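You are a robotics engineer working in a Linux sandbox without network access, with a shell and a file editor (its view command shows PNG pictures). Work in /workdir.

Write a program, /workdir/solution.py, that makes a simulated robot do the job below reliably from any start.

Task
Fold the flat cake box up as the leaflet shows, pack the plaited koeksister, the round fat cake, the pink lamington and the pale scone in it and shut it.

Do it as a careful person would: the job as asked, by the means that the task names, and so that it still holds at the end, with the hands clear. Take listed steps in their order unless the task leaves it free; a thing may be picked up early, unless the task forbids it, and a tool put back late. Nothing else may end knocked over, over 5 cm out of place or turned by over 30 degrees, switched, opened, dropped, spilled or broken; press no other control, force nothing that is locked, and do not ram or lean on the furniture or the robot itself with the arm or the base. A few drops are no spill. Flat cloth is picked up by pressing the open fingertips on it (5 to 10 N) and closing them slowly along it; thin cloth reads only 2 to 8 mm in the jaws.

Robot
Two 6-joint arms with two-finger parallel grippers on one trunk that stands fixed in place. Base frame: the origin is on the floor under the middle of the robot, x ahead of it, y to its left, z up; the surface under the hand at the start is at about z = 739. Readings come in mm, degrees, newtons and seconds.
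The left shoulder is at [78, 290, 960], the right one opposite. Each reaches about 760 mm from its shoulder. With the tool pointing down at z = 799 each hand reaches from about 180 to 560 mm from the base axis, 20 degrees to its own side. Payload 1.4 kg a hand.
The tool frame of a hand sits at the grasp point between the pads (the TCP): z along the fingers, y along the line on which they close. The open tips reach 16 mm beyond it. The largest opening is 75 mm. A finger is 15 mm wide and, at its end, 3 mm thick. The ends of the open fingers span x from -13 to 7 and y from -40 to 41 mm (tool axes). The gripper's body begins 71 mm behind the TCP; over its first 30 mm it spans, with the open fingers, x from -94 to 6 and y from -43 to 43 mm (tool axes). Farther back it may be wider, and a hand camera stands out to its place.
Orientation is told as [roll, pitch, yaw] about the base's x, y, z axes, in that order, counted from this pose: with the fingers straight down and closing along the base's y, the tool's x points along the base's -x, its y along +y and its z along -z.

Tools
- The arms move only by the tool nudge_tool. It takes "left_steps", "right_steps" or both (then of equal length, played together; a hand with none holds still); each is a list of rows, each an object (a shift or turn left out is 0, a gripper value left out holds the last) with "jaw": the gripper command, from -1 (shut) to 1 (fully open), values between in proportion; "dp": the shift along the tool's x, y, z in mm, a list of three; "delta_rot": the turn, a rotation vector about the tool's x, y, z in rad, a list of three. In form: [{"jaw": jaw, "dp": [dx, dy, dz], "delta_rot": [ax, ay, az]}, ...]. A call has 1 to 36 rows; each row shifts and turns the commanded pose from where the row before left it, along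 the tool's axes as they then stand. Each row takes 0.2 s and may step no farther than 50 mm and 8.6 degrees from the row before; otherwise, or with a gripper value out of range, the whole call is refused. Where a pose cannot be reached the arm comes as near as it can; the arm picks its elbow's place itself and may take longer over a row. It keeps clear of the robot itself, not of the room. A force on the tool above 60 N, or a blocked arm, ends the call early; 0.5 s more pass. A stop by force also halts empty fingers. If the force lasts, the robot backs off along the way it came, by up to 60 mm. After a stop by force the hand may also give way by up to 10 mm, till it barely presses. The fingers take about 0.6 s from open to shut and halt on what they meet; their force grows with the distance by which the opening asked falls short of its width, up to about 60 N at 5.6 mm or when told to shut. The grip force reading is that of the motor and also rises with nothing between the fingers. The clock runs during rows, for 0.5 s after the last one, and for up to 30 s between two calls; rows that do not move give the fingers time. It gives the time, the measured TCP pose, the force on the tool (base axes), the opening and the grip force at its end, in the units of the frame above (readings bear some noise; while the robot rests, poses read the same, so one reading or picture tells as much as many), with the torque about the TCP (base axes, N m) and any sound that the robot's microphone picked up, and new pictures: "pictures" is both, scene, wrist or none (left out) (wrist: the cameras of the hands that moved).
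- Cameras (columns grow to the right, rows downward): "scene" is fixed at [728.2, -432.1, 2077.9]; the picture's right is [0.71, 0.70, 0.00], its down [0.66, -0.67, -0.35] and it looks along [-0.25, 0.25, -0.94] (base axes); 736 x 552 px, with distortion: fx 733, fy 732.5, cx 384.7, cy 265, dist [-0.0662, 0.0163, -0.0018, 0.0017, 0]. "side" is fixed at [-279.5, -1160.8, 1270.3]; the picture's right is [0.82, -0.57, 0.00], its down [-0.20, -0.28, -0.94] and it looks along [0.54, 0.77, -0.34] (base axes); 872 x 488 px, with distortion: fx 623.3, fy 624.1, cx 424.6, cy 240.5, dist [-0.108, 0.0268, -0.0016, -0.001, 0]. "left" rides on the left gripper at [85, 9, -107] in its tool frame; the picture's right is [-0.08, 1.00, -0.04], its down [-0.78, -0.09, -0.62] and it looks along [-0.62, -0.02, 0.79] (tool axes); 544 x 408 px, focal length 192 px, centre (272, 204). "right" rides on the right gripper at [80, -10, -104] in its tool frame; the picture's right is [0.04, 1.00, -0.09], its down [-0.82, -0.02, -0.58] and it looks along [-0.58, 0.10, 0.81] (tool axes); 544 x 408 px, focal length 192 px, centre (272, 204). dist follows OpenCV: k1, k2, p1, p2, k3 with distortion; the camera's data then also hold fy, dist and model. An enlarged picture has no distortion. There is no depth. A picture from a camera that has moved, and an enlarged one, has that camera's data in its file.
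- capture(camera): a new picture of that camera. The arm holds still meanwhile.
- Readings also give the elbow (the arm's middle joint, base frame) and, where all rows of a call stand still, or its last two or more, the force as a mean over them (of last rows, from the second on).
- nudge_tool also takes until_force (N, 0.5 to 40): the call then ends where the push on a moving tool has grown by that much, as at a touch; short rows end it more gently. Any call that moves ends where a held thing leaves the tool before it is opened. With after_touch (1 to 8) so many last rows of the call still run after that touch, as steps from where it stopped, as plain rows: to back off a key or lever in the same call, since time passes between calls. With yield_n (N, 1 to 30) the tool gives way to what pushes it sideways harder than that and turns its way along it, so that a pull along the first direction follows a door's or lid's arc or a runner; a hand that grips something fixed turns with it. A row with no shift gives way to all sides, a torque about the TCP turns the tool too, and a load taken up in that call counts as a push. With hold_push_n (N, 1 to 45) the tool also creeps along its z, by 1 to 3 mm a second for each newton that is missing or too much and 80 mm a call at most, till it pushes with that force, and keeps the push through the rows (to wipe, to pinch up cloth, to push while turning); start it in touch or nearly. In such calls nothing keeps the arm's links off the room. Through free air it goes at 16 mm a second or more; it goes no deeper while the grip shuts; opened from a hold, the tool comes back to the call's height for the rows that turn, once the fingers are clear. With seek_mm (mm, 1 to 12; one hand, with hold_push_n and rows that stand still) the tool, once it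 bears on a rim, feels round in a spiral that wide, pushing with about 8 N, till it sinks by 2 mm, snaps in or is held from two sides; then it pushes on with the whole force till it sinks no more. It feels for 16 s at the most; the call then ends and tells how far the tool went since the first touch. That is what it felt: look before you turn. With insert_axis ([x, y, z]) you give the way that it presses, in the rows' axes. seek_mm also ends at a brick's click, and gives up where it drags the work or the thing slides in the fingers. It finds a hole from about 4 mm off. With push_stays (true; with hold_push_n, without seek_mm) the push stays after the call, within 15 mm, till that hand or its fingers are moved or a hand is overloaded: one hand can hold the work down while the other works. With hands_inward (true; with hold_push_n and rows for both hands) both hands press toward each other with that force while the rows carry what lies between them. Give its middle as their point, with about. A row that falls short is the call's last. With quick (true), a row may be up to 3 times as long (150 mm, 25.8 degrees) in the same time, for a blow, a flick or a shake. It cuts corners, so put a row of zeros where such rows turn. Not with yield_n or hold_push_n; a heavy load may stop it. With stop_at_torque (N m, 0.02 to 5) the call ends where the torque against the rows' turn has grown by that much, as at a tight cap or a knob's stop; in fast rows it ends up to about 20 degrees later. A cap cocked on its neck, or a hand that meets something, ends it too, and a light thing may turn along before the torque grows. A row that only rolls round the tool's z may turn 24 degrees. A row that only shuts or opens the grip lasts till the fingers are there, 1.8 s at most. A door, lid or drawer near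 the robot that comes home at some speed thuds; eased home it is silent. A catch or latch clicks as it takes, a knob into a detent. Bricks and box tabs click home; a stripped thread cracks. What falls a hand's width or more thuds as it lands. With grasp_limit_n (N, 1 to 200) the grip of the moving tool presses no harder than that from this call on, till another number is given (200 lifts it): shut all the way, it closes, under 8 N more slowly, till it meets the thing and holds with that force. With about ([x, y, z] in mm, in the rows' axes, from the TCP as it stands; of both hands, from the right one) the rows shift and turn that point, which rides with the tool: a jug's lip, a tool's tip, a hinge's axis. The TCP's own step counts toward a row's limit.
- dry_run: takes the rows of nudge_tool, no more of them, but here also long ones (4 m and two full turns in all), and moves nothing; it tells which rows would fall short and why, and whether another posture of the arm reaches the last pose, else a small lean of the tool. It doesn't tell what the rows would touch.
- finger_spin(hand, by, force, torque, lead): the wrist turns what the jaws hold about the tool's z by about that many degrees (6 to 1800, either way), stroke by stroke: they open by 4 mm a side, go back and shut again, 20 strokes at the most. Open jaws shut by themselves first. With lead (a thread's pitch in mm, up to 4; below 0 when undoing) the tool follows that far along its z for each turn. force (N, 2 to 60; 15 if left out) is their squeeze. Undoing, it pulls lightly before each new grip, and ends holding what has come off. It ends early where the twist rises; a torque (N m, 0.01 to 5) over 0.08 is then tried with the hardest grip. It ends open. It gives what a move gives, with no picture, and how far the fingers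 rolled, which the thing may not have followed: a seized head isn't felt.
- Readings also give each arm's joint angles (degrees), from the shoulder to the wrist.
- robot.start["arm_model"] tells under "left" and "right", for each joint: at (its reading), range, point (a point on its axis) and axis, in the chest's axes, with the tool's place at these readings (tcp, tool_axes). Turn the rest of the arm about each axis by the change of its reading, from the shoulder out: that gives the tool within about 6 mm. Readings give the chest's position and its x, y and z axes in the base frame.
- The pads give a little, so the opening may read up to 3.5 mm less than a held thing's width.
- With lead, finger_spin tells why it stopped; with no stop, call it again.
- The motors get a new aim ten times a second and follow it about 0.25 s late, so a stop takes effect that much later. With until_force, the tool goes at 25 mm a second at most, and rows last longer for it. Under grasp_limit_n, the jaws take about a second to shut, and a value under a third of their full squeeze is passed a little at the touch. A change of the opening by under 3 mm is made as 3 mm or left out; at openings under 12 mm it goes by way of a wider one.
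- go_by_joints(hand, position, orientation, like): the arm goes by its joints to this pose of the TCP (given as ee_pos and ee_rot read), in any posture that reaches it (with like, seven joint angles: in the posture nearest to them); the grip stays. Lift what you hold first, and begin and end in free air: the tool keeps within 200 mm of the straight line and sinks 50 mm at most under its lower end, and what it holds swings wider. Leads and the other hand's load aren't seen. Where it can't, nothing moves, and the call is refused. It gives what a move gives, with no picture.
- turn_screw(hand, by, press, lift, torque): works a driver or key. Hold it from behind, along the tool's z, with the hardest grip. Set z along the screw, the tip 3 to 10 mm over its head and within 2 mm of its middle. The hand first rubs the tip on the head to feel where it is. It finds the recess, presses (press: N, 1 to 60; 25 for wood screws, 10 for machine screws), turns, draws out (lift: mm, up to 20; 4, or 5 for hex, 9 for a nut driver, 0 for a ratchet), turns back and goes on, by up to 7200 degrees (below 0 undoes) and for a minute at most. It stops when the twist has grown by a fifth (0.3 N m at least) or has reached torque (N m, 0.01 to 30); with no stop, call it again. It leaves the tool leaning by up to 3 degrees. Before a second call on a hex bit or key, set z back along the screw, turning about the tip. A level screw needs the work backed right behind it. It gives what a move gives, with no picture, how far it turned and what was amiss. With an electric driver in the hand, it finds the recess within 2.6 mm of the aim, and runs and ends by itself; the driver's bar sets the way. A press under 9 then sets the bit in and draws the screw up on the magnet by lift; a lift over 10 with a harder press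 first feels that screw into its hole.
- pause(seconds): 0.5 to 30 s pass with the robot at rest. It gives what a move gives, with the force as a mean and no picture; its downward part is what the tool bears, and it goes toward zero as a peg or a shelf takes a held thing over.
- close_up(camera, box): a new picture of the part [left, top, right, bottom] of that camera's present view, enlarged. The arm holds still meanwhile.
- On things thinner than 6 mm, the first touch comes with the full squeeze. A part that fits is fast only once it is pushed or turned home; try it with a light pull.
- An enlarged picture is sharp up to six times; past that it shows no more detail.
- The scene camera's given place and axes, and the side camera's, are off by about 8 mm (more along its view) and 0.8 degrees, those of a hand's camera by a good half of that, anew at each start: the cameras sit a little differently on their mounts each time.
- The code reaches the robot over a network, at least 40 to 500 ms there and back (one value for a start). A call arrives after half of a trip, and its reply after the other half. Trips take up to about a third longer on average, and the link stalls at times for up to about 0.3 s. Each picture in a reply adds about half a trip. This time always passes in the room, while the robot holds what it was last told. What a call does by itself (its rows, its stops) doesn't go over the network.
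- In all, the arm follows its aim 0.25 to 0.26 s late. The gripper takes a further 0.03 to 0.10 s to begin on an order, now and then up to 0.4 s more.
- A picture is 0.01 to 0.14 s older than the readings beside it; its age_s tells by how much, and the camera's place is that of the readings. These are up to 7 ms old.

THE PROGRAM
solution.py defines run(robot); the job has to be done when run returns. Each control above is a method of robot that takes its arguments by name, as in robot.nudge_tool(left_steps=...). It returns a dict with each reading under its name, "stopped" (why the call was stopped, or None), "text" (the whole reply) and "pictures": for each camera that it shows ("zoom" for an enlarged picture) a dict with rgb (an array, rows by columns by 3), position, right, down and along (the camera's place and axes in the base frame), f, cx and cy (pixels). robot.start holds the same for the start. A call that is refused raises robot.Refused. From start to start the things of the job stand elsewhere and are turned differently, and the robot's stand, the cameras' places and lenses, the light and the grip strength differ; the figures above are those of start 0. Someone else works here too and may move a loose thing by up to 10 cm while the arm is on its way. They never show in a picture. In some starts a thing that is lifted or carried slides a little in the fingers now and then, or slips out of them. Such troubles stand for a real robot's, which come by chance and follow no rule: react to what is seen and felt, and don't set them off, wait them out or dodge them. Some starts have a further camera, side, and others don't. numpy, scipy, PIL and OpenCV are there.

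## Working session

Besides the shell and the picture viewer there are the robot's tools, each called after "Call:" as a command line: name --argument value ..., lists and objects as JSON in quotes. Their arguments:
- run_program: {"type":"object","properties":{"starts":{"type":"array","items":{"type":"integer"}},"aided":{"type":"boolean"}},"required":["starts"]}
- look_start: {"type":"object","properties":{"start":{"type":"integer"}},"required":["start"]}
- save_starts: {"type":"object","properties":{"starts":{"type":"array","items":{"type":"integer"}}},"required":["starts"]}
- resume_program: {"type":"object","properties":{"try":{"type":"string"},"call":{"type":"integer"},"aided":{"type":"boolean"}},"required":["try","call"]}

Start 0 reads:
t: 0.0
left_ee_pos: [300.8, 144.9, 994.0]
left_ee_rot: [-0.4, 0.2, 0.0]
left_wrist_force: [-0.1, -0.2, -0.7]
left_moment: [-0.04, -0.01, 0.02]
left_width: 75.1
left_grasp_force: 0.0
left_joint angles: [28.4, 11.5, 0.0, 88.8, 79.8, 89.6, 28.4]
left_elbow: [124.2, 265.0, 1219.1]
right_ee_pos: [308.6, -125.5, 949.6]
right_ee_rot: [0.4, 0.1, 0.1]
right_wrist_force: [0.7, -0.3, -0.6]
right_moment: [-0.02, 0.0, 0.03]
right_width: 75.1
right_grasp_force: 0.1
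right_joint angles: [30.7, 15.2, 0.0, 94.2, 70.5, 89.6, 30.5]
right_elbow: [136.9, -255.0, 1215.0]
chest position: [0.2, -0.1, 960.1]
chest axes: [[1.0, -0.0001, 0.0], [0.0001, 1.0, 0.0], [0.0, 0.0, 1.0]]
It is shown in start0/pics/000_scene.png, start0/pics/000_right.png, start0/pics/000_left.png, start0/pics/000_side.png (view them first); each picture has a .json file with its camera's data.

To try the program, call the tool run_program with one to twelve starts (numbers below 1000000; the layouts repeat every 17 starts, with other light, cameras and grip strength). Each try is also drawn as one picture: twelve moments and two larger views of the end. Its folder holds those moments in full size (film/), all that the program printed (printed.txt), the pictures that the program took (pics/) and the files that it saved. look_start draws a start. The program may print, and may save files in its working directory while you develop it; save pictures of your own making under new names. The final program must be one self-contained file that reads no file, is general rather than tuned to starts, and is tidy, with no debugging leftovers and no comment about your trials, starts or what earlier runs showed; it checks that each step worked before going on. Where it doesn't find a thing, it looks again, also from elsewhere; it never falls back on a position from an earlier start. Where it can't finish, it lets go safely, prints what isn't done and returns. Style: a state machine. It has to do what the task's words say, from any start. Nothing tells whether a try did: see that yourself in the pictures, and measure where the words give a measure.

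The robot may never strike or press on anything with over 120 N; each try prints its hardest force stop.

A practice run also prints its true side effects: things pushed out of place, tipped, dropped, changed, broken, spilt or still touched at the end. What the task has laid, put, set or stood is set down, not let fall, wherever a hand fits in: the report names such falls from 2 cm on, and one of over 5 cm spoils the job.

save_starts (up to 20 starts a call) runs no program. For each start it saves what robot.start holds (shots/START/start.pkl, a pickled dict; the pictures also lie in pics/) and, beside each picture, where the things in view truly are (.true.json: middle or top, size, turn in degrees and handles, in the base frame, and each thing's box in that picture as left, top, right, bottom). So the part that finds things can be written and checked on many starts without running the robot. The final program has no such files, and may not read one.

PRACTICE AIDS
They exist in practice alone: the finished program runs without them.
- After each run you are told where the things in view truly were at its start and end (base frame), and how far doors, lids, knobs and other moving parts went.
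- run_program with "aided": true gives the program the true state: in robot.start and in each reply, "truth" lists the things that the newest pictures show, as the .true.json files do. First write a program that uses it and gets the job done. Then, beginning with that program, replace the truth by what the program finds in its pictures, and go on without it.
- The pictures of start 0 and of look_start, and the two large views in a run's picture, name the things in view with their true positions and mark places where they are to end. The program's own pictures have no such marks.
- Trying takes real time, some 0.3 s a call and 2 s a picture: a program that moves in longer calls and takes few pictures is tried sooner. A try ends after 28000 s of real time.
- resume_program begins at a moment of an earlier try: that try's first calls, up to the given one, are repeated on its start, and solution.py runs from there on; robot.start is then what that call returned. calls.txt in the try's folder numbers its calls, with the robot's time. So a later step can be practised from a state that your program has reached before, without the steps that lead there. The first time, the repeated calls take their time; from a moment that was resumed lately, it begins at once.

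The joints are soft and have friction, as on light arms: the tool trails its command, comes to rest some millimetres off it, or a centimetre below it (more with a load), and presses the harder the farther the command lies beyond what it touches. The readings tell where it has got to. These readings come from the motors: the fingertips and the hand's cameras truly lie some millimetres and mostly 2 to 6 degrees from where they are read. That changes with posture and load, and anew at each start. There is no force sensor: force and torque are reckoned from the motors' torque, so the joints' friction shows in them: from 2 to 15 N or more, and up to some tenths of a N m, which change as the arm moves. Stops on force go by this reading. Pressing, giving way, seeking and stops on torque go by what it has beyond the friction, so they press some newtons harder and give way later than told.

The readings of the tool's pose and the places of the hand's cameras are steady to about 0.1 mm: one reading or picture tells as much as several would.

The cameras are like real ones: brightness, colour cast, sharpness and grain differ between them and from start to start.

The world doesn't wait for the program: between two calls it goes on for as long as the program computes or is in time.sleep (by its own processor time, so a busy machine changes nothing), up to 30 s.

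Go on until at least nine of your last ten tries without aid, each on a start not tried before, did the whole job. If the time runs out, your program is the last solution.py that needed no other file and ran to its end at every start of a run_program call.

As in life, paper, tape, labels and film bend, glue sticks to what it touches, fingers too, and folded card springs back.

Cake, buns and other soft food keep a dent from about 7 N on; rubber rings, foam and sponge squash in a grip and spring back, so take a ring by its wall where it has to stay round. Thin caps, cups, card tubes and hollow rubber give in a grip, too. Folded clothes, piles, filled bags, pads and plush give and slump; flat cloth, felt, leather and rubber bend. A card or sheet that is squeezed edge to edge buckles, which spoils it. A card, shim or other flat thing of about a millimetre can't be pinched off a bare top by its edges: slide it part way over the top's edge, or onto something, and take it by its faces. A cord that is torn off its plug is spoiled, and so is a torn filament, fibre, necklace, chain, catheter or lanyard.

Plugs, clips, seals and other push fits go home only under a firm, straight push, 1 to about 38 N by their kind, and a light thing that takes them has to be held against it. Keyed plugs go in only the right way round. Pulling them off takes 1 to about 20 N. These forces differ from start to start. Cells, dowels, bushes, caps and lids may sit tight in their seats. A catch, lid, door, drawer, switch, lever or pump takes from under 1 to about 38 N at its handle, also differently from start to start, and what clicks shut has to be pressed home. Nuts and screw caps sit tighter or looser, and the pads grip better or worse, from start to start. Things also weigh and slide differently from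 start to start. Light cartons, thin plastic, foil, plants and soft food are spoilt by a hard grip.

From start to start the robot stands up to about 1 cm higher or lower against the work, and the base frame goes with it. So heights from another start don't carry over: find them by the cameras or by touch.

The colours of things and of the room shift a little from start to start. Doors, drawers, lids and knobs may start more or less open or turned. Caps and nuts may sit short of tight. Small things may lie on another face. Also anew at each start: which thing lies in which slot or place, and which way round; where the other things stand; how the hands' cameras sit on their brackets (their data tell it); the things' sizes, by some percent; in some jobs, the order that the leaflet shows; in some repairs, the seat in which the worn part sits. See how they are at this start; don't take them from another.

```bash
cd /workdir; ls -laR . | head -50; cat start0/pics/*.json; nproc; free -g; python3 -c "import cv2, scipy, numpy; print(cv2.__version__, scipy.__version__, numpy.__version__)"; pip list 2>/dev/null
```

```text
.:
total 16
drwxr-xr-x  4 agent agent 4096 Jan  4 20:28 .
drwxr-xr-x 22 root  root  4096 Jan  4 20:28 ..
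drwxr-xr-x  2 agent agent 4096 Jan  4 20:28 pics
drwxr-xr-x  3 agent agent 4096 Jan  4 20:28 start0

./pics:
total 8
drwxr-xr-x 2 agent agent 4096 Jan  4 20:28 .
drwxr-xr-x 4 agent agent 4096 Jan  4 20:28 ..

./start0:
total 12
drwxr-xr-x 3 agent agent 4096 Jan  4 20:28 .
drwxr-xr-x 4 agent agent 4096 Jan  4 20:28 ..
drwxr-xr-x 2 agent agent 4096 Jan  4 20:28 pics

./start0/pics:
total 1784
drwxr-xr-x 2 agent agent   4096 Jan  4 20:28 .
drwxr-xr-x 3 agent agent   4096 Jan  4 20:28 ..
-rw-r--r-- 1 agent agent    197 Jan  1  1970 000_left.json
-rw-r--r-- 1 agent agent 320053 Jan  1  1970 000_left.png
-rw-r--r-- 1 agent agent    197 Jan  1  1970 000_right.json
-rw-r--r-- 1 agent agent 278701 Jan  1  1970 000_right.png
-rw-r--r-- 1 agent agent    275 Jan  1  1970 000_scene.json
-rw-r--r-- 1 agent agent 655191 Jan  1  1970 000_scene.png
-rw-r--r-- 1 agent agent    275 Jan  1  1970 000_side.json
-rw-r--r-- 1 agent agent 539041 Jan  1  1970 000_side.png
{"position": [215.5, 154.6, 1102.3], "right": [0.0819, 0.9962, 0.0298], "down": [0.7844, -0.0828, 0.6147], "along": [0.6149, -0.0269, -0.7881], "f": 191.7, "cx": 272.0, "cy": 204.0, "age_s": 0.031}{"position": [228.2, -135.9, 1054.4], "right": [-0.0413, 0.9945, 0.0964], "down": [0.8179, -0.0218, 0.575], "along": [0.5739, 0.1025, -0.8124], "f": 191.5, "cx": 272.0, "cy": 204.0, "age_s": 0.033}{"position": [728.2, -432.1, 2077.9], "right": [0.7115, 0.7027, 0.0], "down": [0.6576, -0.6658, -0.3526], "along": [-0.2478, 0.2509, -0.9358], "f": 733.0, "cx": 384.7, "cy": 265.0, "fy": 732.5, "dist": [-0.0662, 0.0163, -0.0018, 0.0017, 0], "model": "radial", "age_s": 0.031}{"position": [-279.5, -1160.8, 1270.3], "right": [0.821, -0.571, 0.0], "down": [-0.1966, -0.2827, -0.9388], "along": [0.5361, 0.7707, -0.3444], "f": 623.3, "cx": 424.6, "cy":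 240.5, "fy": 624.1, "dist": [-0.108, 0.0268, -0.0016, -0.001, 0], "model": "radial", "age_s": 0.044}2
               total        used        free      shared  buff/cache   available
Mem:               3           0           3           0           0           3
Swap:              0           0           0
4.12.0 1.16.1 2.3.5
```

View /workdir/start0/pics/000_scene.png

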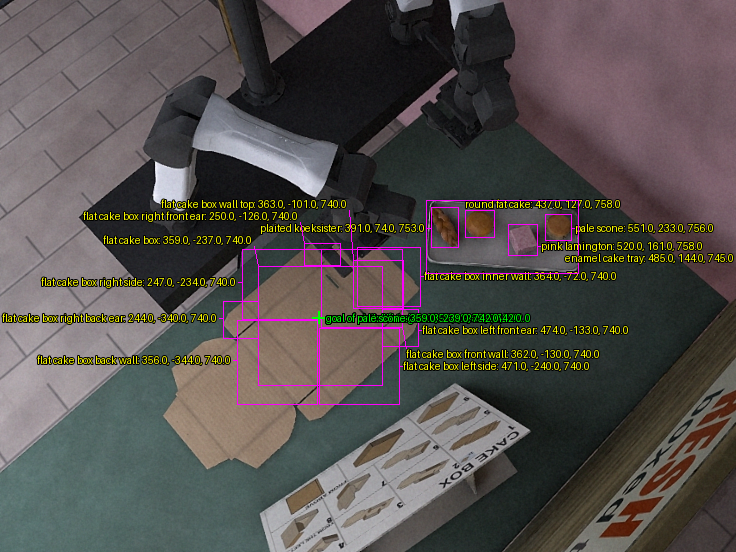

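View /workdir/start0/pics/000_right.png

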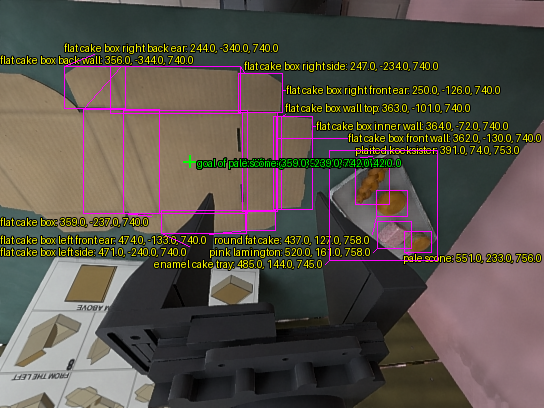

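View /workdir/start0/pics/000_left.png

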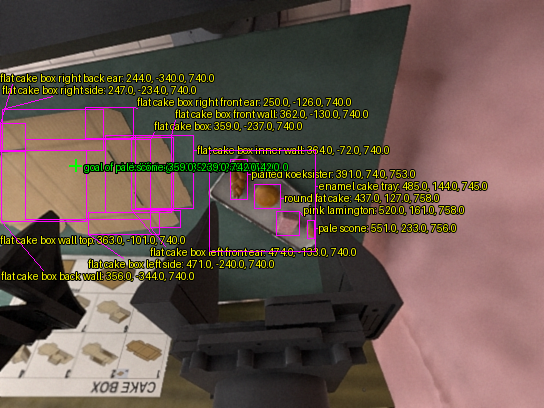

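View /workdir/start0/pics/000_side.png

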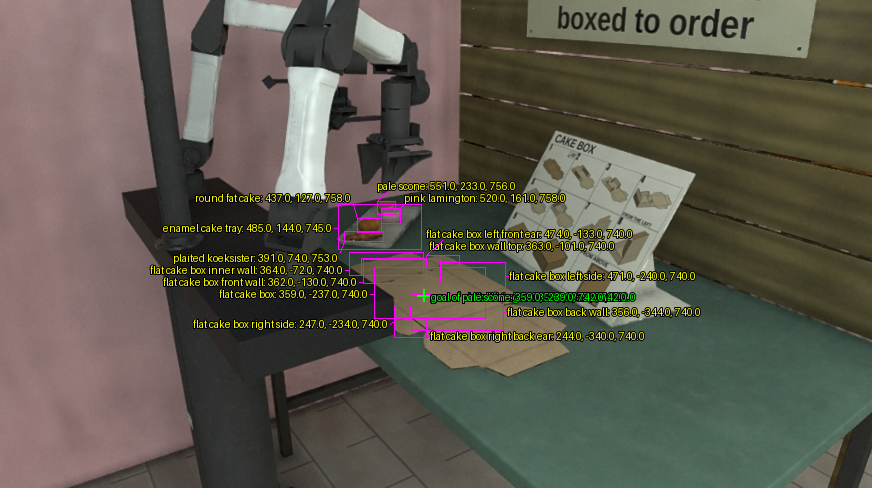

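Call:
save_starts --starts '[0,1,2,3,4,5,6,7,8,9,10,11,12,13,14,15,16]'

```text
shots/0: start.pkl, pics/000_scene.true.json, pics/000_right.true.json, pics/000_left.true.json, pics/000_side.true.json
shots/1: start.pkl, pics/000_scene.true.json, pics/000_right.true.json, pics/000_left.true.json, pics/000_side.true.json
shots/2: start.pkl, pics/000_scene.true.json, pics/000_right.true.json, pics/000_left.true.json, pics/000_side.true.json
shots/3: start.pkl, pics/000_scene.true.json, pics/000_right.true.json, pics/000_left.true.json, pics/000_side.true.json
shots/4: start.pkl, pics/000_scene.true.json, pics/000_right.true.json, pics/000_left.true.json, pics/000_side.true.json
shots/5: start.pkl, pics/000_scene.true.json, pics/000_right.true.json, pics/000_left.true.json, pics/000_side.true.json
shots/6: start.pkl, pics/000_scene.true.json, pics/000_right.true.json, pics/000_left.true.json, pics/000_side.true.json
shots/7: start.pkl, pics/000_scene.true.json, pics/000_right.true.json, pics/000_left.true.json, pics/000_side.true.json
shots/8: start.pkl, pics/000_scene.true.json, pics/000_right.true.json, pics/000_left.true.json, pics/000_side.true.json
shots/9: start.pkl, pics/000_scene.true.json, pics/000_right.true.json, pics/000_left.true.json, pics/000_side.true.json
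shots/10: start.pkl, pics/000_scene.true.json, pics/000_right.true.json, pics/000_left.true.json, pics/000_side.true.json
shots/11: start.pkl, pics/000_scene.true.json, pics/000_right.true.json, pics/000_left.true.json, pics/000_side.true.json
shots/12: start.pkl, pics/000_scene.true.json, pics/000_right.true.json, pics/000_left.true.json, pics/000_side.true.json
shots/13: start.pkl, pics/000_scene.true.json, pics/000_right.true.json, pics/000_left.true.json, pics/000_side.true.json
shots/14: start.pkl, pics/000_scene.true.json, pics/000_right.true.json, pics/000_left.true.json, pics/000_side.true.json
shots/15: start.pkl, pics/000_scene.true.json, pics/000_right.true.json, pics/000_left.true.json, pics/000_side.true.json
shots/16: start.pkl, pics/000_scene.true.json, pics/000_right.true.json, pics/000_left.true.json, pics/000_side.true.json
```

```bash
cd /workdir; ls -R shots | head -40; cat shots/0/pics/*scene*.true.json; python3 -c "
import pickle
d=pickle.load(open('shots/0/start.pkl','rb'))
for k,v in d.items():
    if k=='pictures':
        for c,p in v.items(): print(c,{a:(b if a!='rgb' else b.shape) for a,b in p.items()})
    else: print(k,v)
"
```

```text
shots:
0
1
10
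11
12
13
14
15
16
2
3
4
5
6
7
8
9

shots/0:
pics
start.pkl

shots/0/pics:
000_left.json
000_left.png
000_left.true.json
000_right.json
000_right.png
000_right.true.json
000_scene.json
000_scene.png
000_scene.true.json
000_side.json
000_side.png
000_side.true.json

shots/1:
pics
start.pkl
{"time_s": 0.0, "things": [{"name": "flat cake box", "centre": [359.0, -237.0, 740.0], "size": [173.0, 163.0, 3.0], "yaw": 178.0, "tilt": 0, "foot_top_z": [739.0, 742.0], "box": [258, 266, 382, 385]}, {"name": "plaited koeksister", "centre": [391.0, 74.0, 753.0], "size": [92.0, 32.0, 21.0], "yaw": -19.0, "tilt": 0, "foot_top_z": [743.0, 764.0], "box": [431, 207, 458, 247]}, {"name": "flat cake box inside", "top": [359.0, -239.0, 742.0], "size": [146.0, 126.0], "yaw": 178.0}, {"name": "round fat cake", "centre": [437.0, 127.0, 758.0], "size": [57.0, 57.0, 30.0], "yaw": -175.0, "tilt": 0, "foot_top_z": [743.0, 773.0], "box": [465, 210, 494, 237]}, {"name": "pink lamington", "centre": [520.0, 161.0, 758.0], "size": [49.0, 42.0, 29.0], "yaw": -27.0, "tilt": 0, "foot_top_z": [743.0, 772.0], "box": [508, 224, 537, 255]}, {"name": "pale scone", "centre": [551.0, 233.0, 756.0], "size": [49.0, 49.0, 26.0], "yaw": 106.0, "tilt": 0, "foot_top_z": [743.0, 770.0], "box": [545, 214, 571, 240]}, {"name": "flat cake box front wall", "centre": [362.0, -130.0, 740.0], "moves": "turns", "axis": [1.0, -0.03, 0.0], "pivot": [361.0, -155.0, 740.0], "now": -0.0, "shut_open": [90.0, 0.0], "box": [321, 249, 402, 327]}, {"name": "flat cake box right front ear", "centre": [250.0, -126.0, 740.0], "handles": [[255.0, -104.0, 740.0]], "moves": "turns", "axis": [1.0, -0.03, 0.0], "pivot": [248.0, -156.0, 740.0], "now": -0.0, "shut_open": [90.0, 0.0], "box": [304, 243, 340, 265]}, {"name": "flat cake box wall top", "centre":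 [363.0, -101.0, 740.0], "moves": "turns", "axis": [1.0, -0.03, 0.0], "pivot": [363.0, -104.0, 740.0], "now": -0.0, "shut_open": [90.0, 0.0], "box": [353, 260, 403, 308]}, {"name": "flat cake box inner wall", "centre": [364.0, -72.0, 740.0], "handles": [[364.0, -55.0, 740.0]], "moves": "turns", "axis": [1.0, -0.03, 0.0], "pivot": [363.0, -98.0, 740.0], "now": -0.0, "shut_open": [90.0, 0.0], "box": [357, 247, 420, 306]}, {"name": "flat cake box right side", "centre": [247.0, -234.0, 740.0], "moves": "turns", "axis": [0.03, 1.0, 0.0], "pivot": [272.0, -234.0, 740.0], "now": 0.0, "shut_open": [90.0, 0.0], "box": [242, 249, 321, 319]}, {"name": "flat cake box left front ear", "centre": [474.0, -133.0, 740.0], "handles": [[464.0, -110.0, 740.0]], "moves": "turns", "axis": [1.0, -0.03, 0.0], "pivot": [474.0, -162.0, 740.0], "now": -0.0, "shut_open": [90.0, 0.0], "box": [382, 309, 418, 346]}, {"name": "flat cake box left side", "centre": [471.0, -240.0, 740.0], "moves": "turns", "axis": [-0.03, -1.0, 0.0], "pivot": [445.0, -240.0, 740.0], "now": 0.0, "shut_open": [90.0, 0.0], "box": [319, 328, 399, 404]}, {"name": "flat cake box back wall", "centre": [356.0, -344.0, 740.0], "moves": "turns", "axis": [-1.0, 0.03, 0.0], "pivot": [356.0, -319.0, 740.0], "now": -0.0, "shut_open": [90.0, 0.0], "box": [237, 320, 317, 404]}, {"name": "flat cake box right back ear", "centre": [244.0, -340.0, 740.0], "handles": [[247.0, -362.0, 740.0]], "moves": "turns", "axis": [-1.0, 0.03, 0.0], "pivot": [244.0, -312.0, 740.0], "now": 0.0, "shut_open": [90.0, 0.0], "box": [223, 301, 258, 338]}, {"name": "enamel cake tray", "centre": [485.0, 144.0, 745.0], "size": [134.0, 297.0, 13.0], "yaw": -49.0, "tilt": 0, "foot_top_z": [739.0, 752.0], "box": [426, 200, 578, 273]}]}stopped None
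text t: 0.0
left_ee_pos: [300.8, 144.9, 994.0]
left_ee_rot: [-0.4, 0.2, 0.0]
left_wrist_force: [-0.1, -0.2, -0.7]
left_moment: [-0.04, -0.01, 0.02]
left_width: 75.1
left_grasp_force: 0.0
left_joint angles: [28.4, 11.5, 0.0, 88.8, 79.8, 89.6, 28.4]
left_elbow: [124.2, 265.0, 1219.1]
right_ee_pos: [308.6, -125.5, 949.6]
right_ee_rot: [0.4, 0.1, 0.1]
right_wrist_force: [0.7, -0.3, -0.6]
right_moment: [-0.02, 0.0, 0.03]
right_width: 75.1
right_grasp_force: 0.1
right_joint angles: [30.7, 15.2, 0.0, 94.2, 70.5, 89.6, 30.5]
right_elbow: [136.9, -255.0, 1215.0]
chest position: [0.2, -0.1, 960.1]
chest axes: [[1.0, -0.0001, 0.0], [0.0001, 1.0, 0.0], [0.0, 0.0, 1.0]]
t 0.0
left_ee_pos [300.8, 144.9, 994.0]
left_ee_rot [-0.4, 0.2, 0.0]
left_wrist_force [-0.1, -0.2, -0.7]
left_moment [-0.04, -0.01, 0.02]
left_width 75.1
left_grasp_force 0.0
left_joint angles [28.4, 11.5, 0.0, 88.8, 79.8, 89.6, 28.4]
left_elbow [124.2, 265.0, 1219.1]
right_ee_pos [308.6, -125.5, 949.6]
right_ee_rot [0.4, 0.1, 0.1]
right_wrist_force [0.7, -0.3, -0.6]
right_moment [-0.02, 0.0, 0.03]
right_width 75.1
right_grasp_force 0.1
right_joint angles [30.7, 15.2, 0.0, 94.2, 70.5, 89.6, 30.5]
right_elbow [136.9, -255.0, 1215.0]
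chest position [0.2, -0.1, 960.1]
chest axes [[1.0, -0.0001, 0.0], [0.0001, 1.0, 0.0], [0.0, 0.0, 1.0]]
scene {'position': array([ 728.2, -432.1, 2077.9]), 'right': array([0.7115, 0.7027, 0.    ]), 'down': array([ 0.6576, -0.6658, -0.3526]), 'along': array([-0.2478,  0.2509, -0.9358]), 'f': 733.0, 'cx': 384.7, 'cy': 265.0, 'fy': 732.5, 'dist': array([-0.0662,  0.0163, -0.0018,  0.0017,  0.    ]), 'model': 'radial', 'age_s': 0.031, 'rgb': (552, 736, 3)}
right {'position': array([ 228.2, -135.9, 1054.4]), 'right': array([-0.0413,  0.9945,  0.0964]), 'down': array([ 0.8179, -0.0218,  0.575 ]), 'along': array([ 0.5739,  0.1025, -0.8124]), 'f': 191.5, 'cx': 272.0, 'cy': 204.0, 'age_s': 0.033, 'rgb': (408, 544, 3)}
left {'position': array([ 215.5,  154.6, 1102.3]), 'right': array([0.0819, 0.9962, 0.0298]), 'down': array([ 0.7844, -0.0828,  0.6147]), 'along': array([ 0.6149, -0.0269, -0.7881]), 'f': 191.7, 'cx': 272.0, 'cy': 204.0, 'age_s': 0.031, 'rgb': (408, 544, 3)}
side {'position': array([ -279.5, -1160.8,  1270.3]), 'right': array([ 0.821, -0.571,  0.   ]), 'down': array([-0.1966, -0.2827, -0.9388]), 'along': array([ 0.5361,  0.7707, -0.3444]), 'f': 623.3, 'cx': 424.6, 'cy': 240.5, 'fy': 624.1, 'dist': array([-0.108 ,  0.0268, -0.0016, -0.001 ,  0.    ]), 'model': 'radial', 'age_s': 0.044, 'rgb': (488, 872, 3)}
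arm_model {'left': {'at': [28.36, 11.5, 0.0, 88.76, 79.78, 89.56, 28.37], 'range': [[-148.0, 173.0], [-88.0, 118.0], [0.0, 0.0], [2.0, 175.0], [-88.0, 88.0], [2.0, 178.0], [-118.0, 118.0]], 'point': [[60.0, 300.0, -40.9], [77.6, 290.5, 0.0], [77.6, 290.5, 0.0], [123.9, 265.5, 258.7], [345.5, 145.9, 274.1], [380.2, 127.2, 200.0], [345.3, 145.7, 164.8]], 'axis': [[0.0, 0.0, -1.0], [0.475, 0.88, 0.0], [0.0, 0.0, 0.0], [0.475, 0.88, 0.0], [0.475, 0.88, 0.0], [0.88, -0.475, -0.0008], [0.0043, 0.0063, 1.0]], 'slides': [False, False, False, False, False, False, False], 'tcp': [300.7, 144.9, 34.0], 'tool_axes': [[-1.0, -0.0002, 0.0043], [-0.0002, 1.0, -0.0063], [-0.0043, -0.0063, -1.0]]}, 'right': {'at': [30.66, 15.19, 0.0, 94.24, 70.46, 89.63, 30.52], 'range': [[-148.0, 173.0], [-88.0, 118.0], [0.0, 0.0], [2.0, 175.0], [-88.0, 88.0], [2.0, 178.0], [-118.0, 118.0]], 'point': [[60.0, -300.0, -40.9], [77.2, -289.8, 0.0], [77.2, -289.8, 0.0], [136.7, -254.5, 254.8], [352.6, -126.5, 229.9], [386.7, -106.3, 155.9], [352.7, -126.2, 120.6]], 'axis': [[0.0, 0.0, 1.0], [-0.5099, 0.8602, 0.0], [0.0, 0.0, 0.0], [-0.5099, 0.8602, 0.0], [-0.5099, 0.8602, 0.0], [-0.8602, -0.5099, -0.0019], [-0.0016, 0.0065, -1.0]], 'slides': [False, False, False, False, False, False, False], 'tcp': [308.5, -125.5, -10.4], 'tool_axes': [[-1.0, -0.0025, 0.0016], [-0.0025, 1.0, 0.0065], [-0.0016, 0.0065, -1.0]]}}
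```

```bash
cd /workdir; python3 -c "
import json,glob
for s in range(17):
    T={}
    for f in glob.glob(f'shots/{s}/pics/*.true.json'):
        for t in json.load(open(f))['things']: T[t['name']]=t
    print('---',s)
    for n,t in T.items():
        if 'moves' in t: continue
        print('  ',n,t.get('centre',t.get('top')),t['size'],t['yaw'],t.get('foot_top_z'))
    print('   ',[n.replace('flat cake box ','') for n,t in T.items() if 'moves' in t])
"
python3 -c "
from PIL import Image
W=Image.new('RGB',(4*490,5*368))
for s in range(17):
    W.paste(Image.open(f'/workdir/shots/{s}/pics/000_scene.png').resize((490,368)),((s%4)*490,(s//4)*368))
W.save('/workdir/pics/all_scene.png')
"
```

```text
--- 0
   flat cake box [359.0, -237.0, 740.0] [173.0, 163.0, 3.0] 178.0 [739.0, 742.0]
   plaited koeksister [391.0, 74.0, 753.0] [92.0, 32.0, 21.0] -19.0 [743.0, 764.0]
   flat cake box inside [359.0, -239.0, 742.0] [146.0, 126.0] 178.0 None
   round fat cake [437.0, 127.0, 758.0] [57.0, 57.0, 30.0] -175.0 [743.0, 773.0]
   pink lamington [520.0, 161.0, 758.0] [49.0, 42.0, 29.0] -27.0 [743.0, 772.0]
   pale scone [551.0, 233.0, 756.0] [49.0, 49.0, 26.0] 106.0 [743.0, 770.0]
   enamel cake tray [485.0, 144.0, 745.0] [134.0, 297.0, 13.0] -49.0 [739.0, 752.0]
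    ['front wall', 'right front ear', 'wall top', 'inner wall', 'right side', 'left front ear', 'left side', 'back wall', 'right back ear']
--- 1
   flat cake box [426.0, -342.0, 749.0] [173.0, 163.0, 3.0] -172.0 [748.0, 751.0]
   plaited koeksister [651.0, 99.0, 761.0] [91.0, 32.0, 20.0] -180.0 [751.0, 771.0]
   flat cake box inside [427.0, -344.0, 751.0] [146.0, 126.0] -172.0 None
   round fat cake [747.0, -108.0, 766.0] [53.0, 53.0, 28.0] -147.0 [751.0, 780.0]
   pink lamington [719.0, -52.0, 766.0] [48.0, 42.0, 29.0] -142.0 [751.0, 780.0]
   pale scone [674.0, 20.0, 766.0] [51.0, 51.0, 28.0] 75.0 [751.0, 780.0]
    ['right front ear', 'front wall', 'wall top', 'inner wall', 'right side', 'left front ear', 'right back ear', 'left side', 'back wall', 'left back ear']
--- 2
   flat cake box [440.0, -336.0, 746.0] [173.0, 163.0, 3.0] -160.0 [745.0, 748.0]
   plaited koeksister [653.0, 31.0, 758.0] [87.0, 31.0, 19.0] -113.0 [749.0, 768.0]
   flat cake box inside [441.0, -338.0, 748.0] [146.0, 126.0] -160.0 None
   round fat cake [463.0, 109.0, 762.0] [52.0, 52.0, 27.0] -59.0 [749.0, 776.0]
   pink lamington [546.0, 112.0, 761.0] [44.0, 38.0, 25.0] 124.0 [749.0, 774.0]
   pale scone [577.0, 49.0, 762.0] [49.0, 49.0, 26.0] 4.0 [749.0, 775.0]
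    ['inner wall', 'wall top', 'right front ear', 'front wall', 'right side', 'left front ear', 'left side', 'right back ear', 'back wall', 'left back ear']
--- 3
   flat cake box [473.0, -204.0, 741.0] [173.0, 163.0, 3.0] 153.0 [739.0, 742.0]
   plaited koeksister [720.0, 63.0, 753.0] [92.0, 32.0, 20.0] -69.0 [743.0, 763.0]
   flat cake box inside [473.0, -206.0, 742.0] [146.0, 126.0] 153.0 None
   round fat cake [653.0, 80.0, 757.0] [57.0, 57.0, 27.0] 106.0 [743.0, 770.0]
   pink lamington [593.0, 143.0, 758.0] [45.0, 39.0, 28.0] -46.0 [743.0, 772.0]
   pale scone [519.0, 159.0, 756.0] [48.0, 48.0, 26.0] -23.0 [743.0, 770.0]
    ['right back ear', 'right side', 'back wall', 'right lid wing', 'lid', 'right front ear', 'front wall', 'left back ear', 'left side', 'wall top']
--- 4
   flat cake box [428.0, -132.0, 735.0] [173.0, 163.0, 3.0] -179.0 [734.0, 737.0]
   plaited koeksister [394.0, 350.0, 748.0] [86.0, 30.0, 20.0] -134.0 [738.0, 758.0]
   flat cake box inside [428.0, -134.0, 737.0] [146.0, 126.0] -179.0 None
   round fat cake [446.0, 316.0, 752.0] [55.0, 55.0, 28.0] 173.0 [738.0, 766.0]
   pink lamington [529.0, 281.0, 751.0] [43.0, 37.0, 26.0] 37.0 [738.0, 765.0]
   pale scone [607.0, 281.0, 752.0] [49.0, 49.0, 28.0] 91.0 [738.0, 766.0]
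   enamel cake tray [509.0, 306.0, 740.0] [125.0, 336.0, 12.0] -106.0 [734.0, 746.0]
    ['right front ear', 'right side', 'front wall', 'wall top', 'inner wall', 'right back ear', 'back wall', 'left front ear', 'left side']
--- 5
   flat cake box [360.0, -262.0, 742.0] [173.0, 163.0, 3.0] 174.0 [741.0, 744.0]
   plaited koeksister [382.0, 193.0, 755.0] [94.0, 33.0, 20.0] -163.0 [745.0, 765.0]
   flat cake box inside [360.0, -264.0, 744.0] [146.0, 126.0] 174.0 None
   round fat cake [399.0, 135.0, 759.0] [55.0, 55.0, 28.0] 60.0 [745.0, 773.0]
   pink lamington [387.0, 46.0, 758.0] [45.0, 39.0, 26.0] 20.0 [745.0, 771.0]
   pale scone [406.0, -16.0, 758.0] [47.0, 47.0, 26.0] 128.0 [745.0, 771.0]
    ['front wall', 'wall top', 'right front ear', 'right side', 'inner wall', 'left front ear', 'left side', 'back wall', 'right back ear', 'left back ear']
--- 6
   flat cake box [411.0, -185.0, 751.0] [173.0, 163.0, 3.0] 176.0 [749.0, 752.0]
   plaited koeksister [770.0, 264.0, 763.0] [93.0, 33.0, 19.0] -70.0 [753.0, 772.0]
   flat cake box inside [411.0, -186.0, 752.0] [146.0, 126.0] 176.0 None
   round fat cake [636.0, 118.0, 767.0] [51.0, 51.0, 27.0] -33.0 [753.0, 780.0]
   pink lamington [656.0, 190.0, 766.0] [48.0, 42.0, 25.0] -139.0 [753.0, 779.0]
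   pale scone [703.0, 241.0, 766.0] [51.0, 51.0, 25.0] 69.0 [753.0, 779.0]
    ['right side', 'right front ear', 'inner wall', 'front wall', 'right back ear', 'wall top', 'back wall', 'left side', 'left front ear', 'right lid wing']
--- 7
   flat cake box [411.0, -175.0, 743.0] [173.0, 163.0, 3.0] -171.0 [741.0, 744.0]
   plaited koeksister [565.0, 146.0, 755.0] [89.0, 31.0, 19.0] 133.0 [745.0, 765.0]
   flat cake box inside [411.0, -177.0, 744.0] [146.0, 126.0] -171.0 None
   round fat cake [622.0, 191.0, 759.0] [53.0, 53.0, 27.0] 60.0 [745.0, 772.0]
   pink lamington [650.0, 273.0, 759.0] [46.0, 40.0, 27.0] 62.0 [745.0, 773.0]
   pale scone [704.0, 330.0, 759.0] [51.0, 51.0, 27.0] 31.0 [745.0, 773.0]
    ['right front ear', 'front wall', 'wall top', 'inner wall', 'right side', 'left front ear', 'left side', 'right back ear', 'back wall', 'left back ear']
--- 8
   flat cake box [509.0, -290.0, 742.0] [173.0, 163.0, 3.0] 154.0 [740.0, 743.0]
   plaited koeksister [695.0, 43.0, 755.0] [86.0, 30.0, 21.0] 102.0 [744.0, 765.0]
   flat cake box inside [509.0, -291.0, 743.0] [146.0, 126.0] 154.0 None
   round fat cake [651.0, 116.0, 758.0] [50.0, 50.0, 27.0] -47.0 [744.0, 771.0]
   pink lamington [573.0, 137.0, 758.0] [47.0, 41.0, 28.0] 78.0 [744.0, 772.0]
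   pale scone [527.0, 196.0, 757.0] [49.0, 49.0, 26.0] 67.0 [744.0, 770.0]
    ['right side', 'right front ear', 'right back ear', 'front wall', 'wall top', 'inner wall', 'back wall', 'right lid wing', 'lid']
--- 9
   flat cake box [323.0, -163.0, 738.0] [173.0, 163.0, 3.0] 175.0 [737.0, 740.0]
   plaited koeksister [558.0, 93.0, 752.0] [89.0, 31.0, 22.0] 124.0 [741.0, 763.0]
   flat cake box inside [323.0, -165.0, 740.0] [146.0, 126.0] 175.0 None
   round fat cake [331.0, 75.0, 754.0] [49.0, 49.0, 27.0] -180.0 [741.0, 768.0]
   pink lamington [393.0, 84.0, 755.0] [46.0, 40.0, 27.0] 104.0 [741.0, 768.0]
   pale scone [469.0, 88.0, 754.0] [53.0, 53.0, 26.0] 149.0 [741.0, 767.0]
    ['left side', 'front wall', 'back wall', 'left front ear', 'left back ear', 'wall top', 'right side', 'inner wall', 'right front ear', 'right back ear']
--- 10
   flat cake box [457.0, -255.0, 748.0] [173.0, 163.0, 3.0] 174.0 [747.0, 750.0]
   plaited koeksister [677.0, 206.0, 761.0] [91.0, 32.0, 21.0] 43.0 [751.0, 772.0]
   flat cake box inside [457.0, -256.0, 750.0] [146.0, 126.0] 174.0 None
   round fat cake [601.0, 217.0, 765.0] [51.0, 51.0, 29.0] -177.0 [751.0, 780.0]
   pink lamington [523.0, 229.0, 765.0] [48.0, 42.0, 28.0] -86.0 [751.0, 778.0]
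   pale scone [431.0, 240.0, 764.0] [52.0, 52.0, 27.0] -129.0 [751.0, 778.0]
   enamel cake tray [556.0, 208.0, 753.0] [135.0, 331.0, 12.0] 79.0 [747.0, 759.0]
    ['right front ear', 'right side', 'front wall', 'wall top', 'inner wall', 'right back ear', 'back wall', 'left front ear', 'left side']
--- 11
   flat cake box [319.0, -180.0, 744.0] [173.0, 163.0, 3.0] 174.0 [742.0, 745.0]
   plaited koeksister [436.0, 146.0, 757.0] [87.0, 31.0, 22.0] -55.0 [746.0, 768.0]
   flat cake box inside [319.0, -182.0, 745.0] [146.0, 126.0] 174.0 None
   round fat cake [459.0, 204.0, 760.0] [52.0, 52.0, 27.0] 74.0 [746.0, 773.0]
   pink lamington [543.0, 244.0, 759.0] [43.0, 37.0, 26.0] -170.0 [746.0, 772.0]
   pale scone [608.0, 321.0, 760.0] [54.0, 54.0, 28.0] -160.0 [746.0, 774.0]
    ['front wall', 'wall top', 'inner wall', 'right front ear', 'left front ear', 'right side', 'left side', 'back wall', 'right back ear', 'left back ear']
--- 12
   flat cake box [463.0, -175.0, 735.0] [173.0, 163.0, 3.0] -163.0 [733.0, 736.0]
   plaited koeksister [635.0, 110.0, 747.0] [84.0, 30.0, 19.0] 127.0 [737.0, 756.0]
   flat cake box inside [464.0, -177.0, 736.0] [146.0, 126.0] -163.0 None
   round fat cake [691.0, 167.0, 752.0] [54.0, 54.0, 29.0] -79.0 [737.0, 767.0]
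   pink lamington [712.0, 267.0, 751.0] [47.0, 41.0, 27.0] 123.0 [737.0, 764.0]
   pale scone [787.0, 286.0, 750.0] [50.0, 50.0, 26.0] 163.0 [737.0, 763.0]
    ['right front ear', 'front wall', 'wall top', 'right side', 'inner wall', 'left front ear', 'right back ear', 'back wall', 'left side', 'left back ear']
--- 13
   flat cake box [406.0, -145.0, 741.0] [173.0, 163.0, 3.0] -158.0 [739.0, 742.0]
   plaited koeksister [541.0, 172.0, 754.0] [83.0, 29.0, 21.0] -100.0 [743.0, 764.0]
   flat cake box inside [406.0, -147.0, 742.0] [146.0, 126.0] -158.0 None
   round fat cake [458.0, 209.0, 756.0] [56.0, 56.0, 26.0] -178.0 [743.0, 770.0]
   pink lamington [349.0, 282.0, 756.0] [48.0, 41.0, 26.0] -51.0 [743.0, 769.0]
   pale scone [408.0, 250.0, 758.0] [47.0, 47.0, 29.0] 60.0 [743.0, 772.0]
   enamel cake tray [439.0, 239.0, 745.0] [139.0, 318.0, 11.0] 60.0 [739.0, 751.0]
    ['right front ear', 'wall top', 'front wall', 'inner wall', 'right side', 'left front ear', 'right back ear', 'left side', 'back wall']
--- 14
   flat cake box [435.0, -64.0, 751.0] [173.0, 163.0, 3.0] -167.0 [749.0, 752.0]
   plaited koeksister [632.0, 373.0, 763.0] [86.0, 30.0, 20.0] -33.0 [753.0, 773.0]
   flat cake box inside [435.0, -66.0, 752.0] [146.0, 126.0] -167.0 None
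   round fat cake [468.0, 205.0, 767.0] [51.0, 51.0, 29.0] 146.0 [753.0, 781.0]
   pink lamington [521.0, 248.0, 767.0] [44.0, 38.0, 29.0] 125.0 [753.0, 781.0]
   pale scone [574.0, 318.0, 766.0] [49.0, 49.0, 25.0] -100.0 [753.0, 778.0]
    ['right front ear', 'right side', 'front wall', 'wall top', 'inner wall', 'right back ear', 'back wall', 'left front ear', 'left side', 'right lid wing']
--- 15
   flat cake box [467.0, -192.0, 750.0] [173.0, 163.0, 3.0] 144.0 [748.0, 751.0]
   plaited koeksister [426.0, 120.0, 762.0] [84.0, 30.0, 20.0] -31.0 [752.0, 772.0]
   flat cake box inside [466.0, -194.0, 751.0] [146.0, 126.0] 144.0 None
   round fat cake [422.0, 192.0, 766.0] [55.0, 55.0, 28.0] 60.0 [752.0, 780.0]
   pink lamington [424.0, 260.0, 766.0] [46.0, 40.0, 27.0] 8.0 [752.0, 779.0]
   pale scone [386.0, 328.0, 765.0] [47.0, 47.0, 25.0] -100.0 [752.0, 778.0]
   enamel cake tray [409.0, 232.0, 754.0] [128.0, 329.0, 12.0] 3.0 [748.0, 760.0]
    ['right side', 'right back ear', 'right front ear', 'right lid wing', 'back wall', 'front wall', 'lid', 'wall top', 'inner wall']
--- 16
   flat cake box [425.0, -161.0, 744.0] [173.0, 163.0, 3.0] 170.0 [742.0, 745.0]
   plaited koeksister [507.0, 145.0, 756.0] [84.0, 30.0, 21.0] 33.0 [746.0, 767.0]
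   flat cake box inside [425.0, -163.0, 745.0] [146.0, 126.0] 170.0 None
   round fat cake [321.0, 291.0, 761.0] [54.0, 54.0, 30.0] -87.0 [746.0, 776.0]
   pink lamington [374.0, 252.0, 759.0] [45.0, 39.0, 27.0] -103.0 [746.0, 773.0]
   pale scone [431.0, 198.0, 760.0] [49.0, 49.0, 28.0] -85.0 [746.0, 774.0]
   enamel cake tray [413.0, 222.0, 748.0] [138.0, 342.0, 11.0] 43.0 [742.0, 753.0]
    ['right front ear', 'right side', 'front wall', 'right back ear', 'wall top', 'inner wall', 'back wall', 'right lid wing', 'left front ear']
```

View /workdir/pics/all_scene.png

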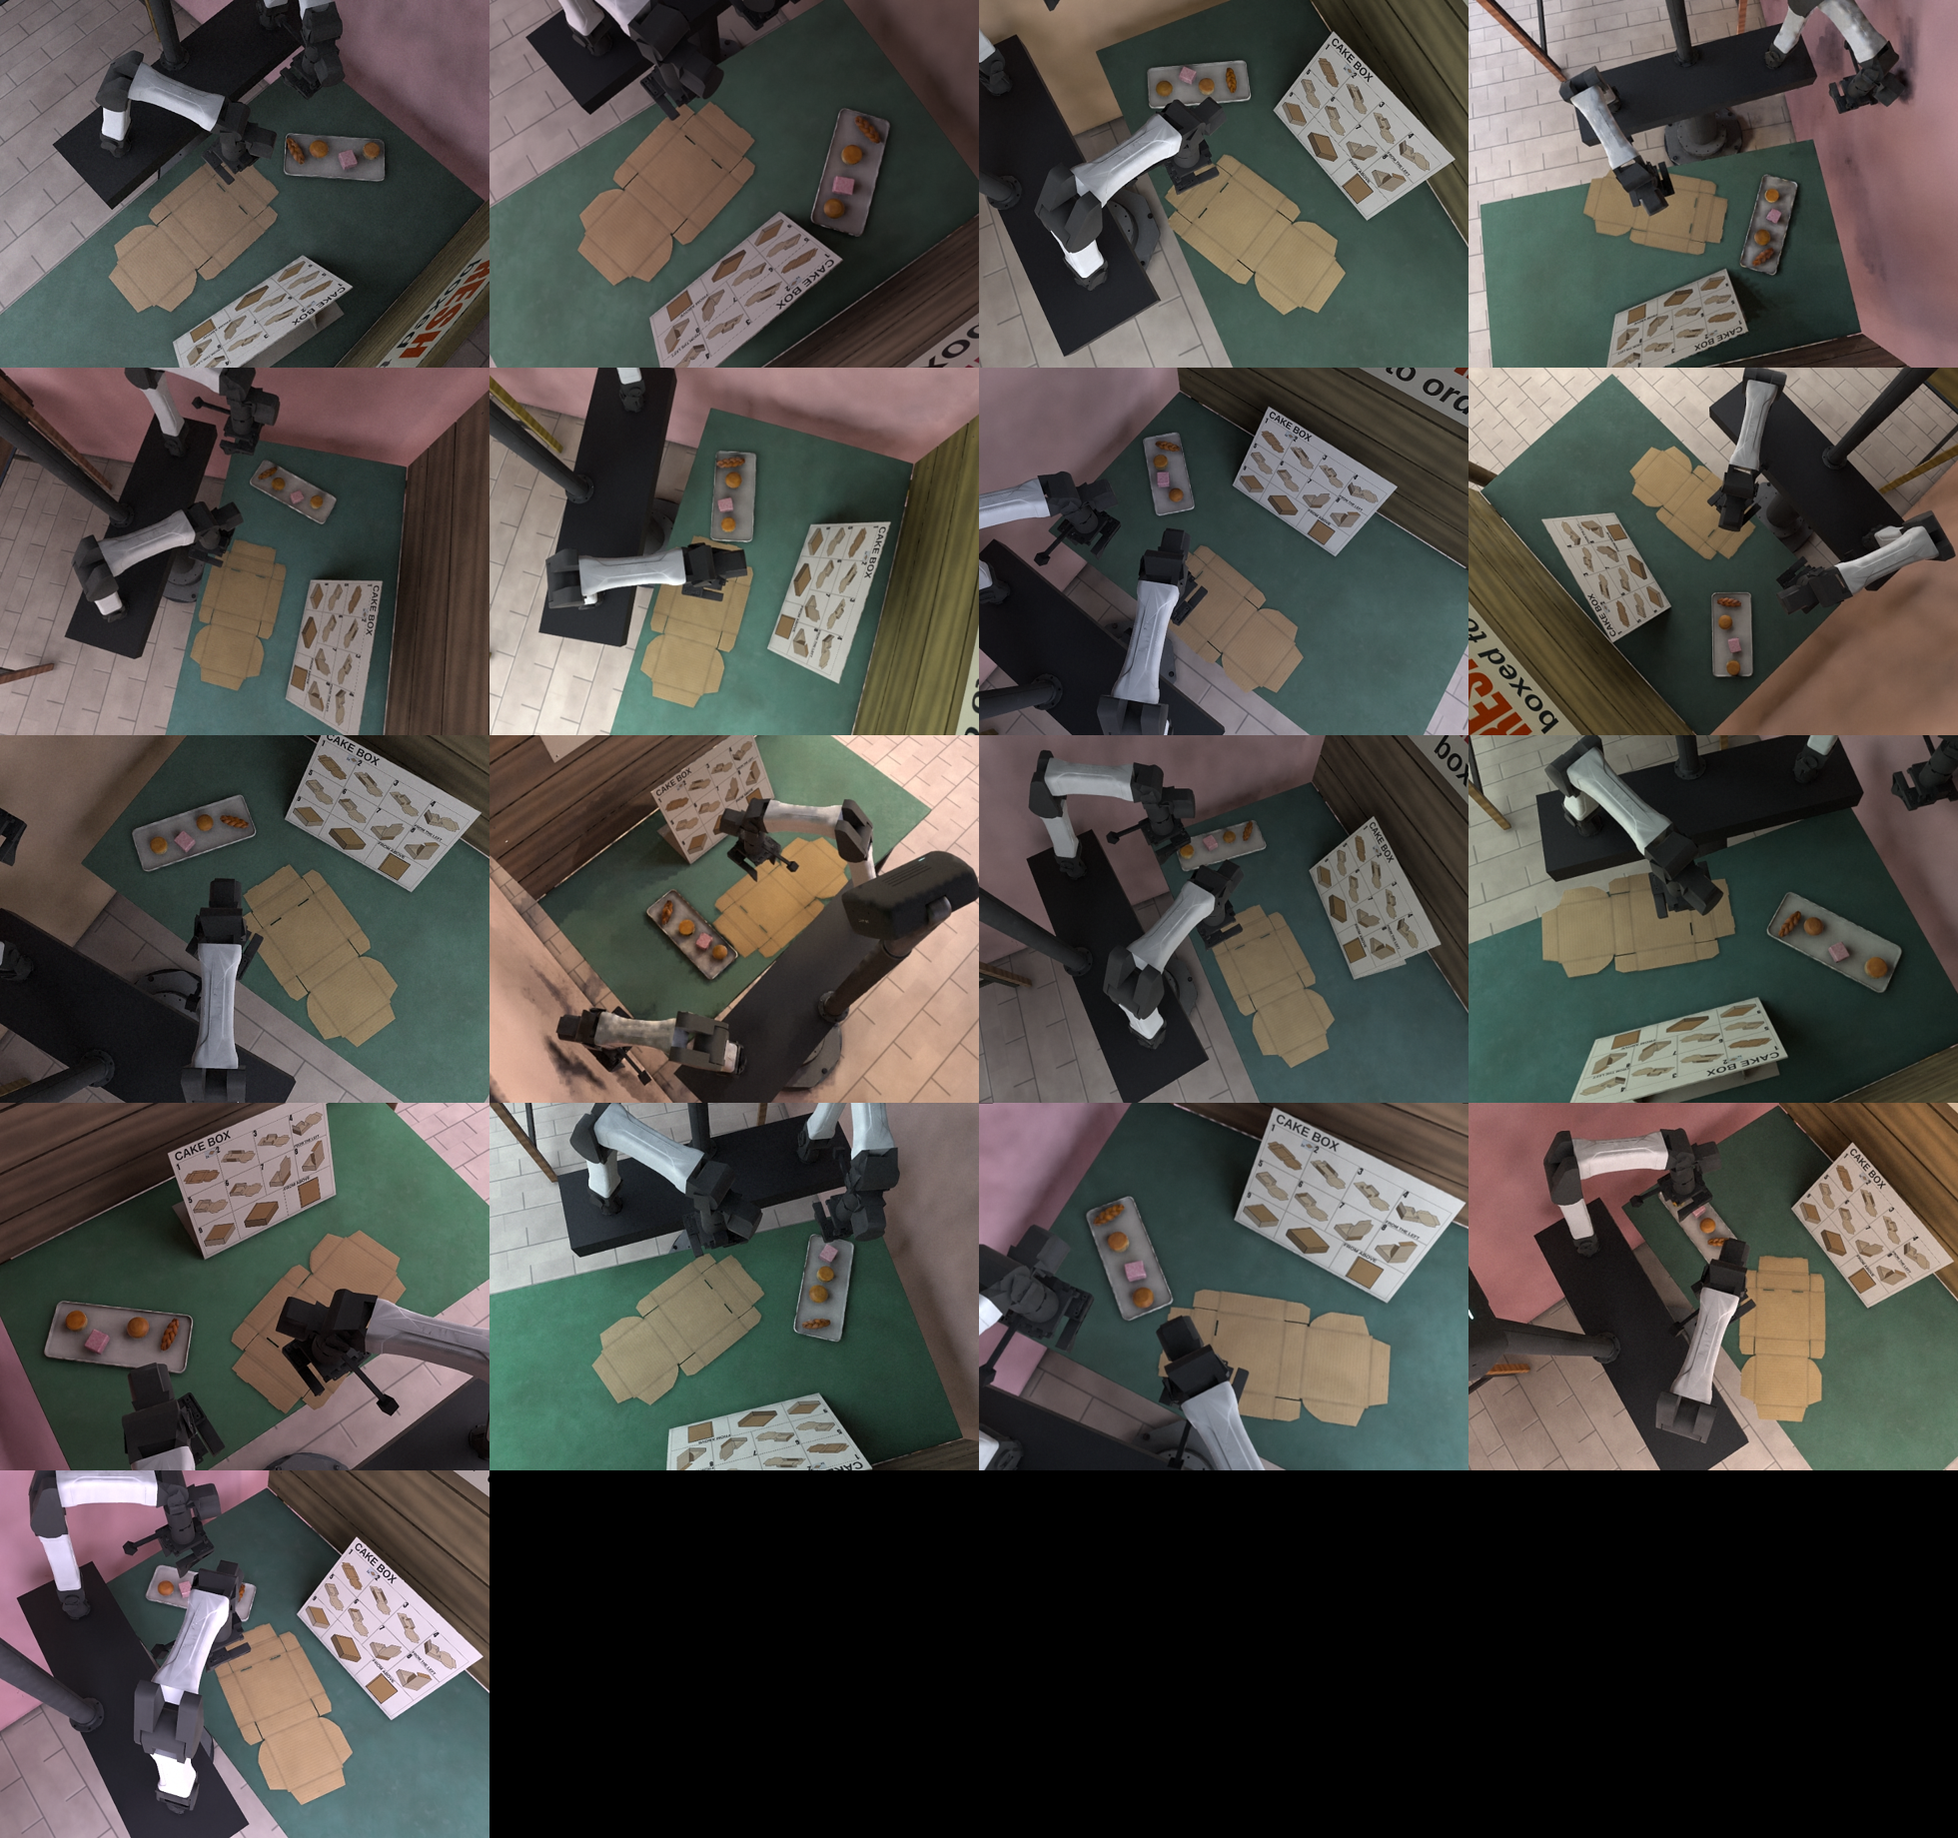

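```bash
cd /workdir; cat > solution.py <<'E'
def run(robot):
    print(robot.start.get('truth'))
    for b in ([380,0,736,300],[390,10,570,160],[540,40,736,200],[380,110,560,260],[520,150,720,300]):
        r=robot.close_up(camera='scene',box=b)
        print(r['text']); print({k:(v if k!='rgb' else v.shape) for k,v in r['pictures']['zoom'].items()})
    r=robot.go_by_joints(hand='right',position=[200,-450,1000],orientation=[0,0,0])
    print(r['text'])
    r=robot.capture(camera='scene')
    for b in ([260,260,630,500],[260,270,440,480],[440,290,630,500]):
        r=robot.close_up(camera='scene',box=b)
        print(r.get('truth'))
E
```

```text
(no output)
```

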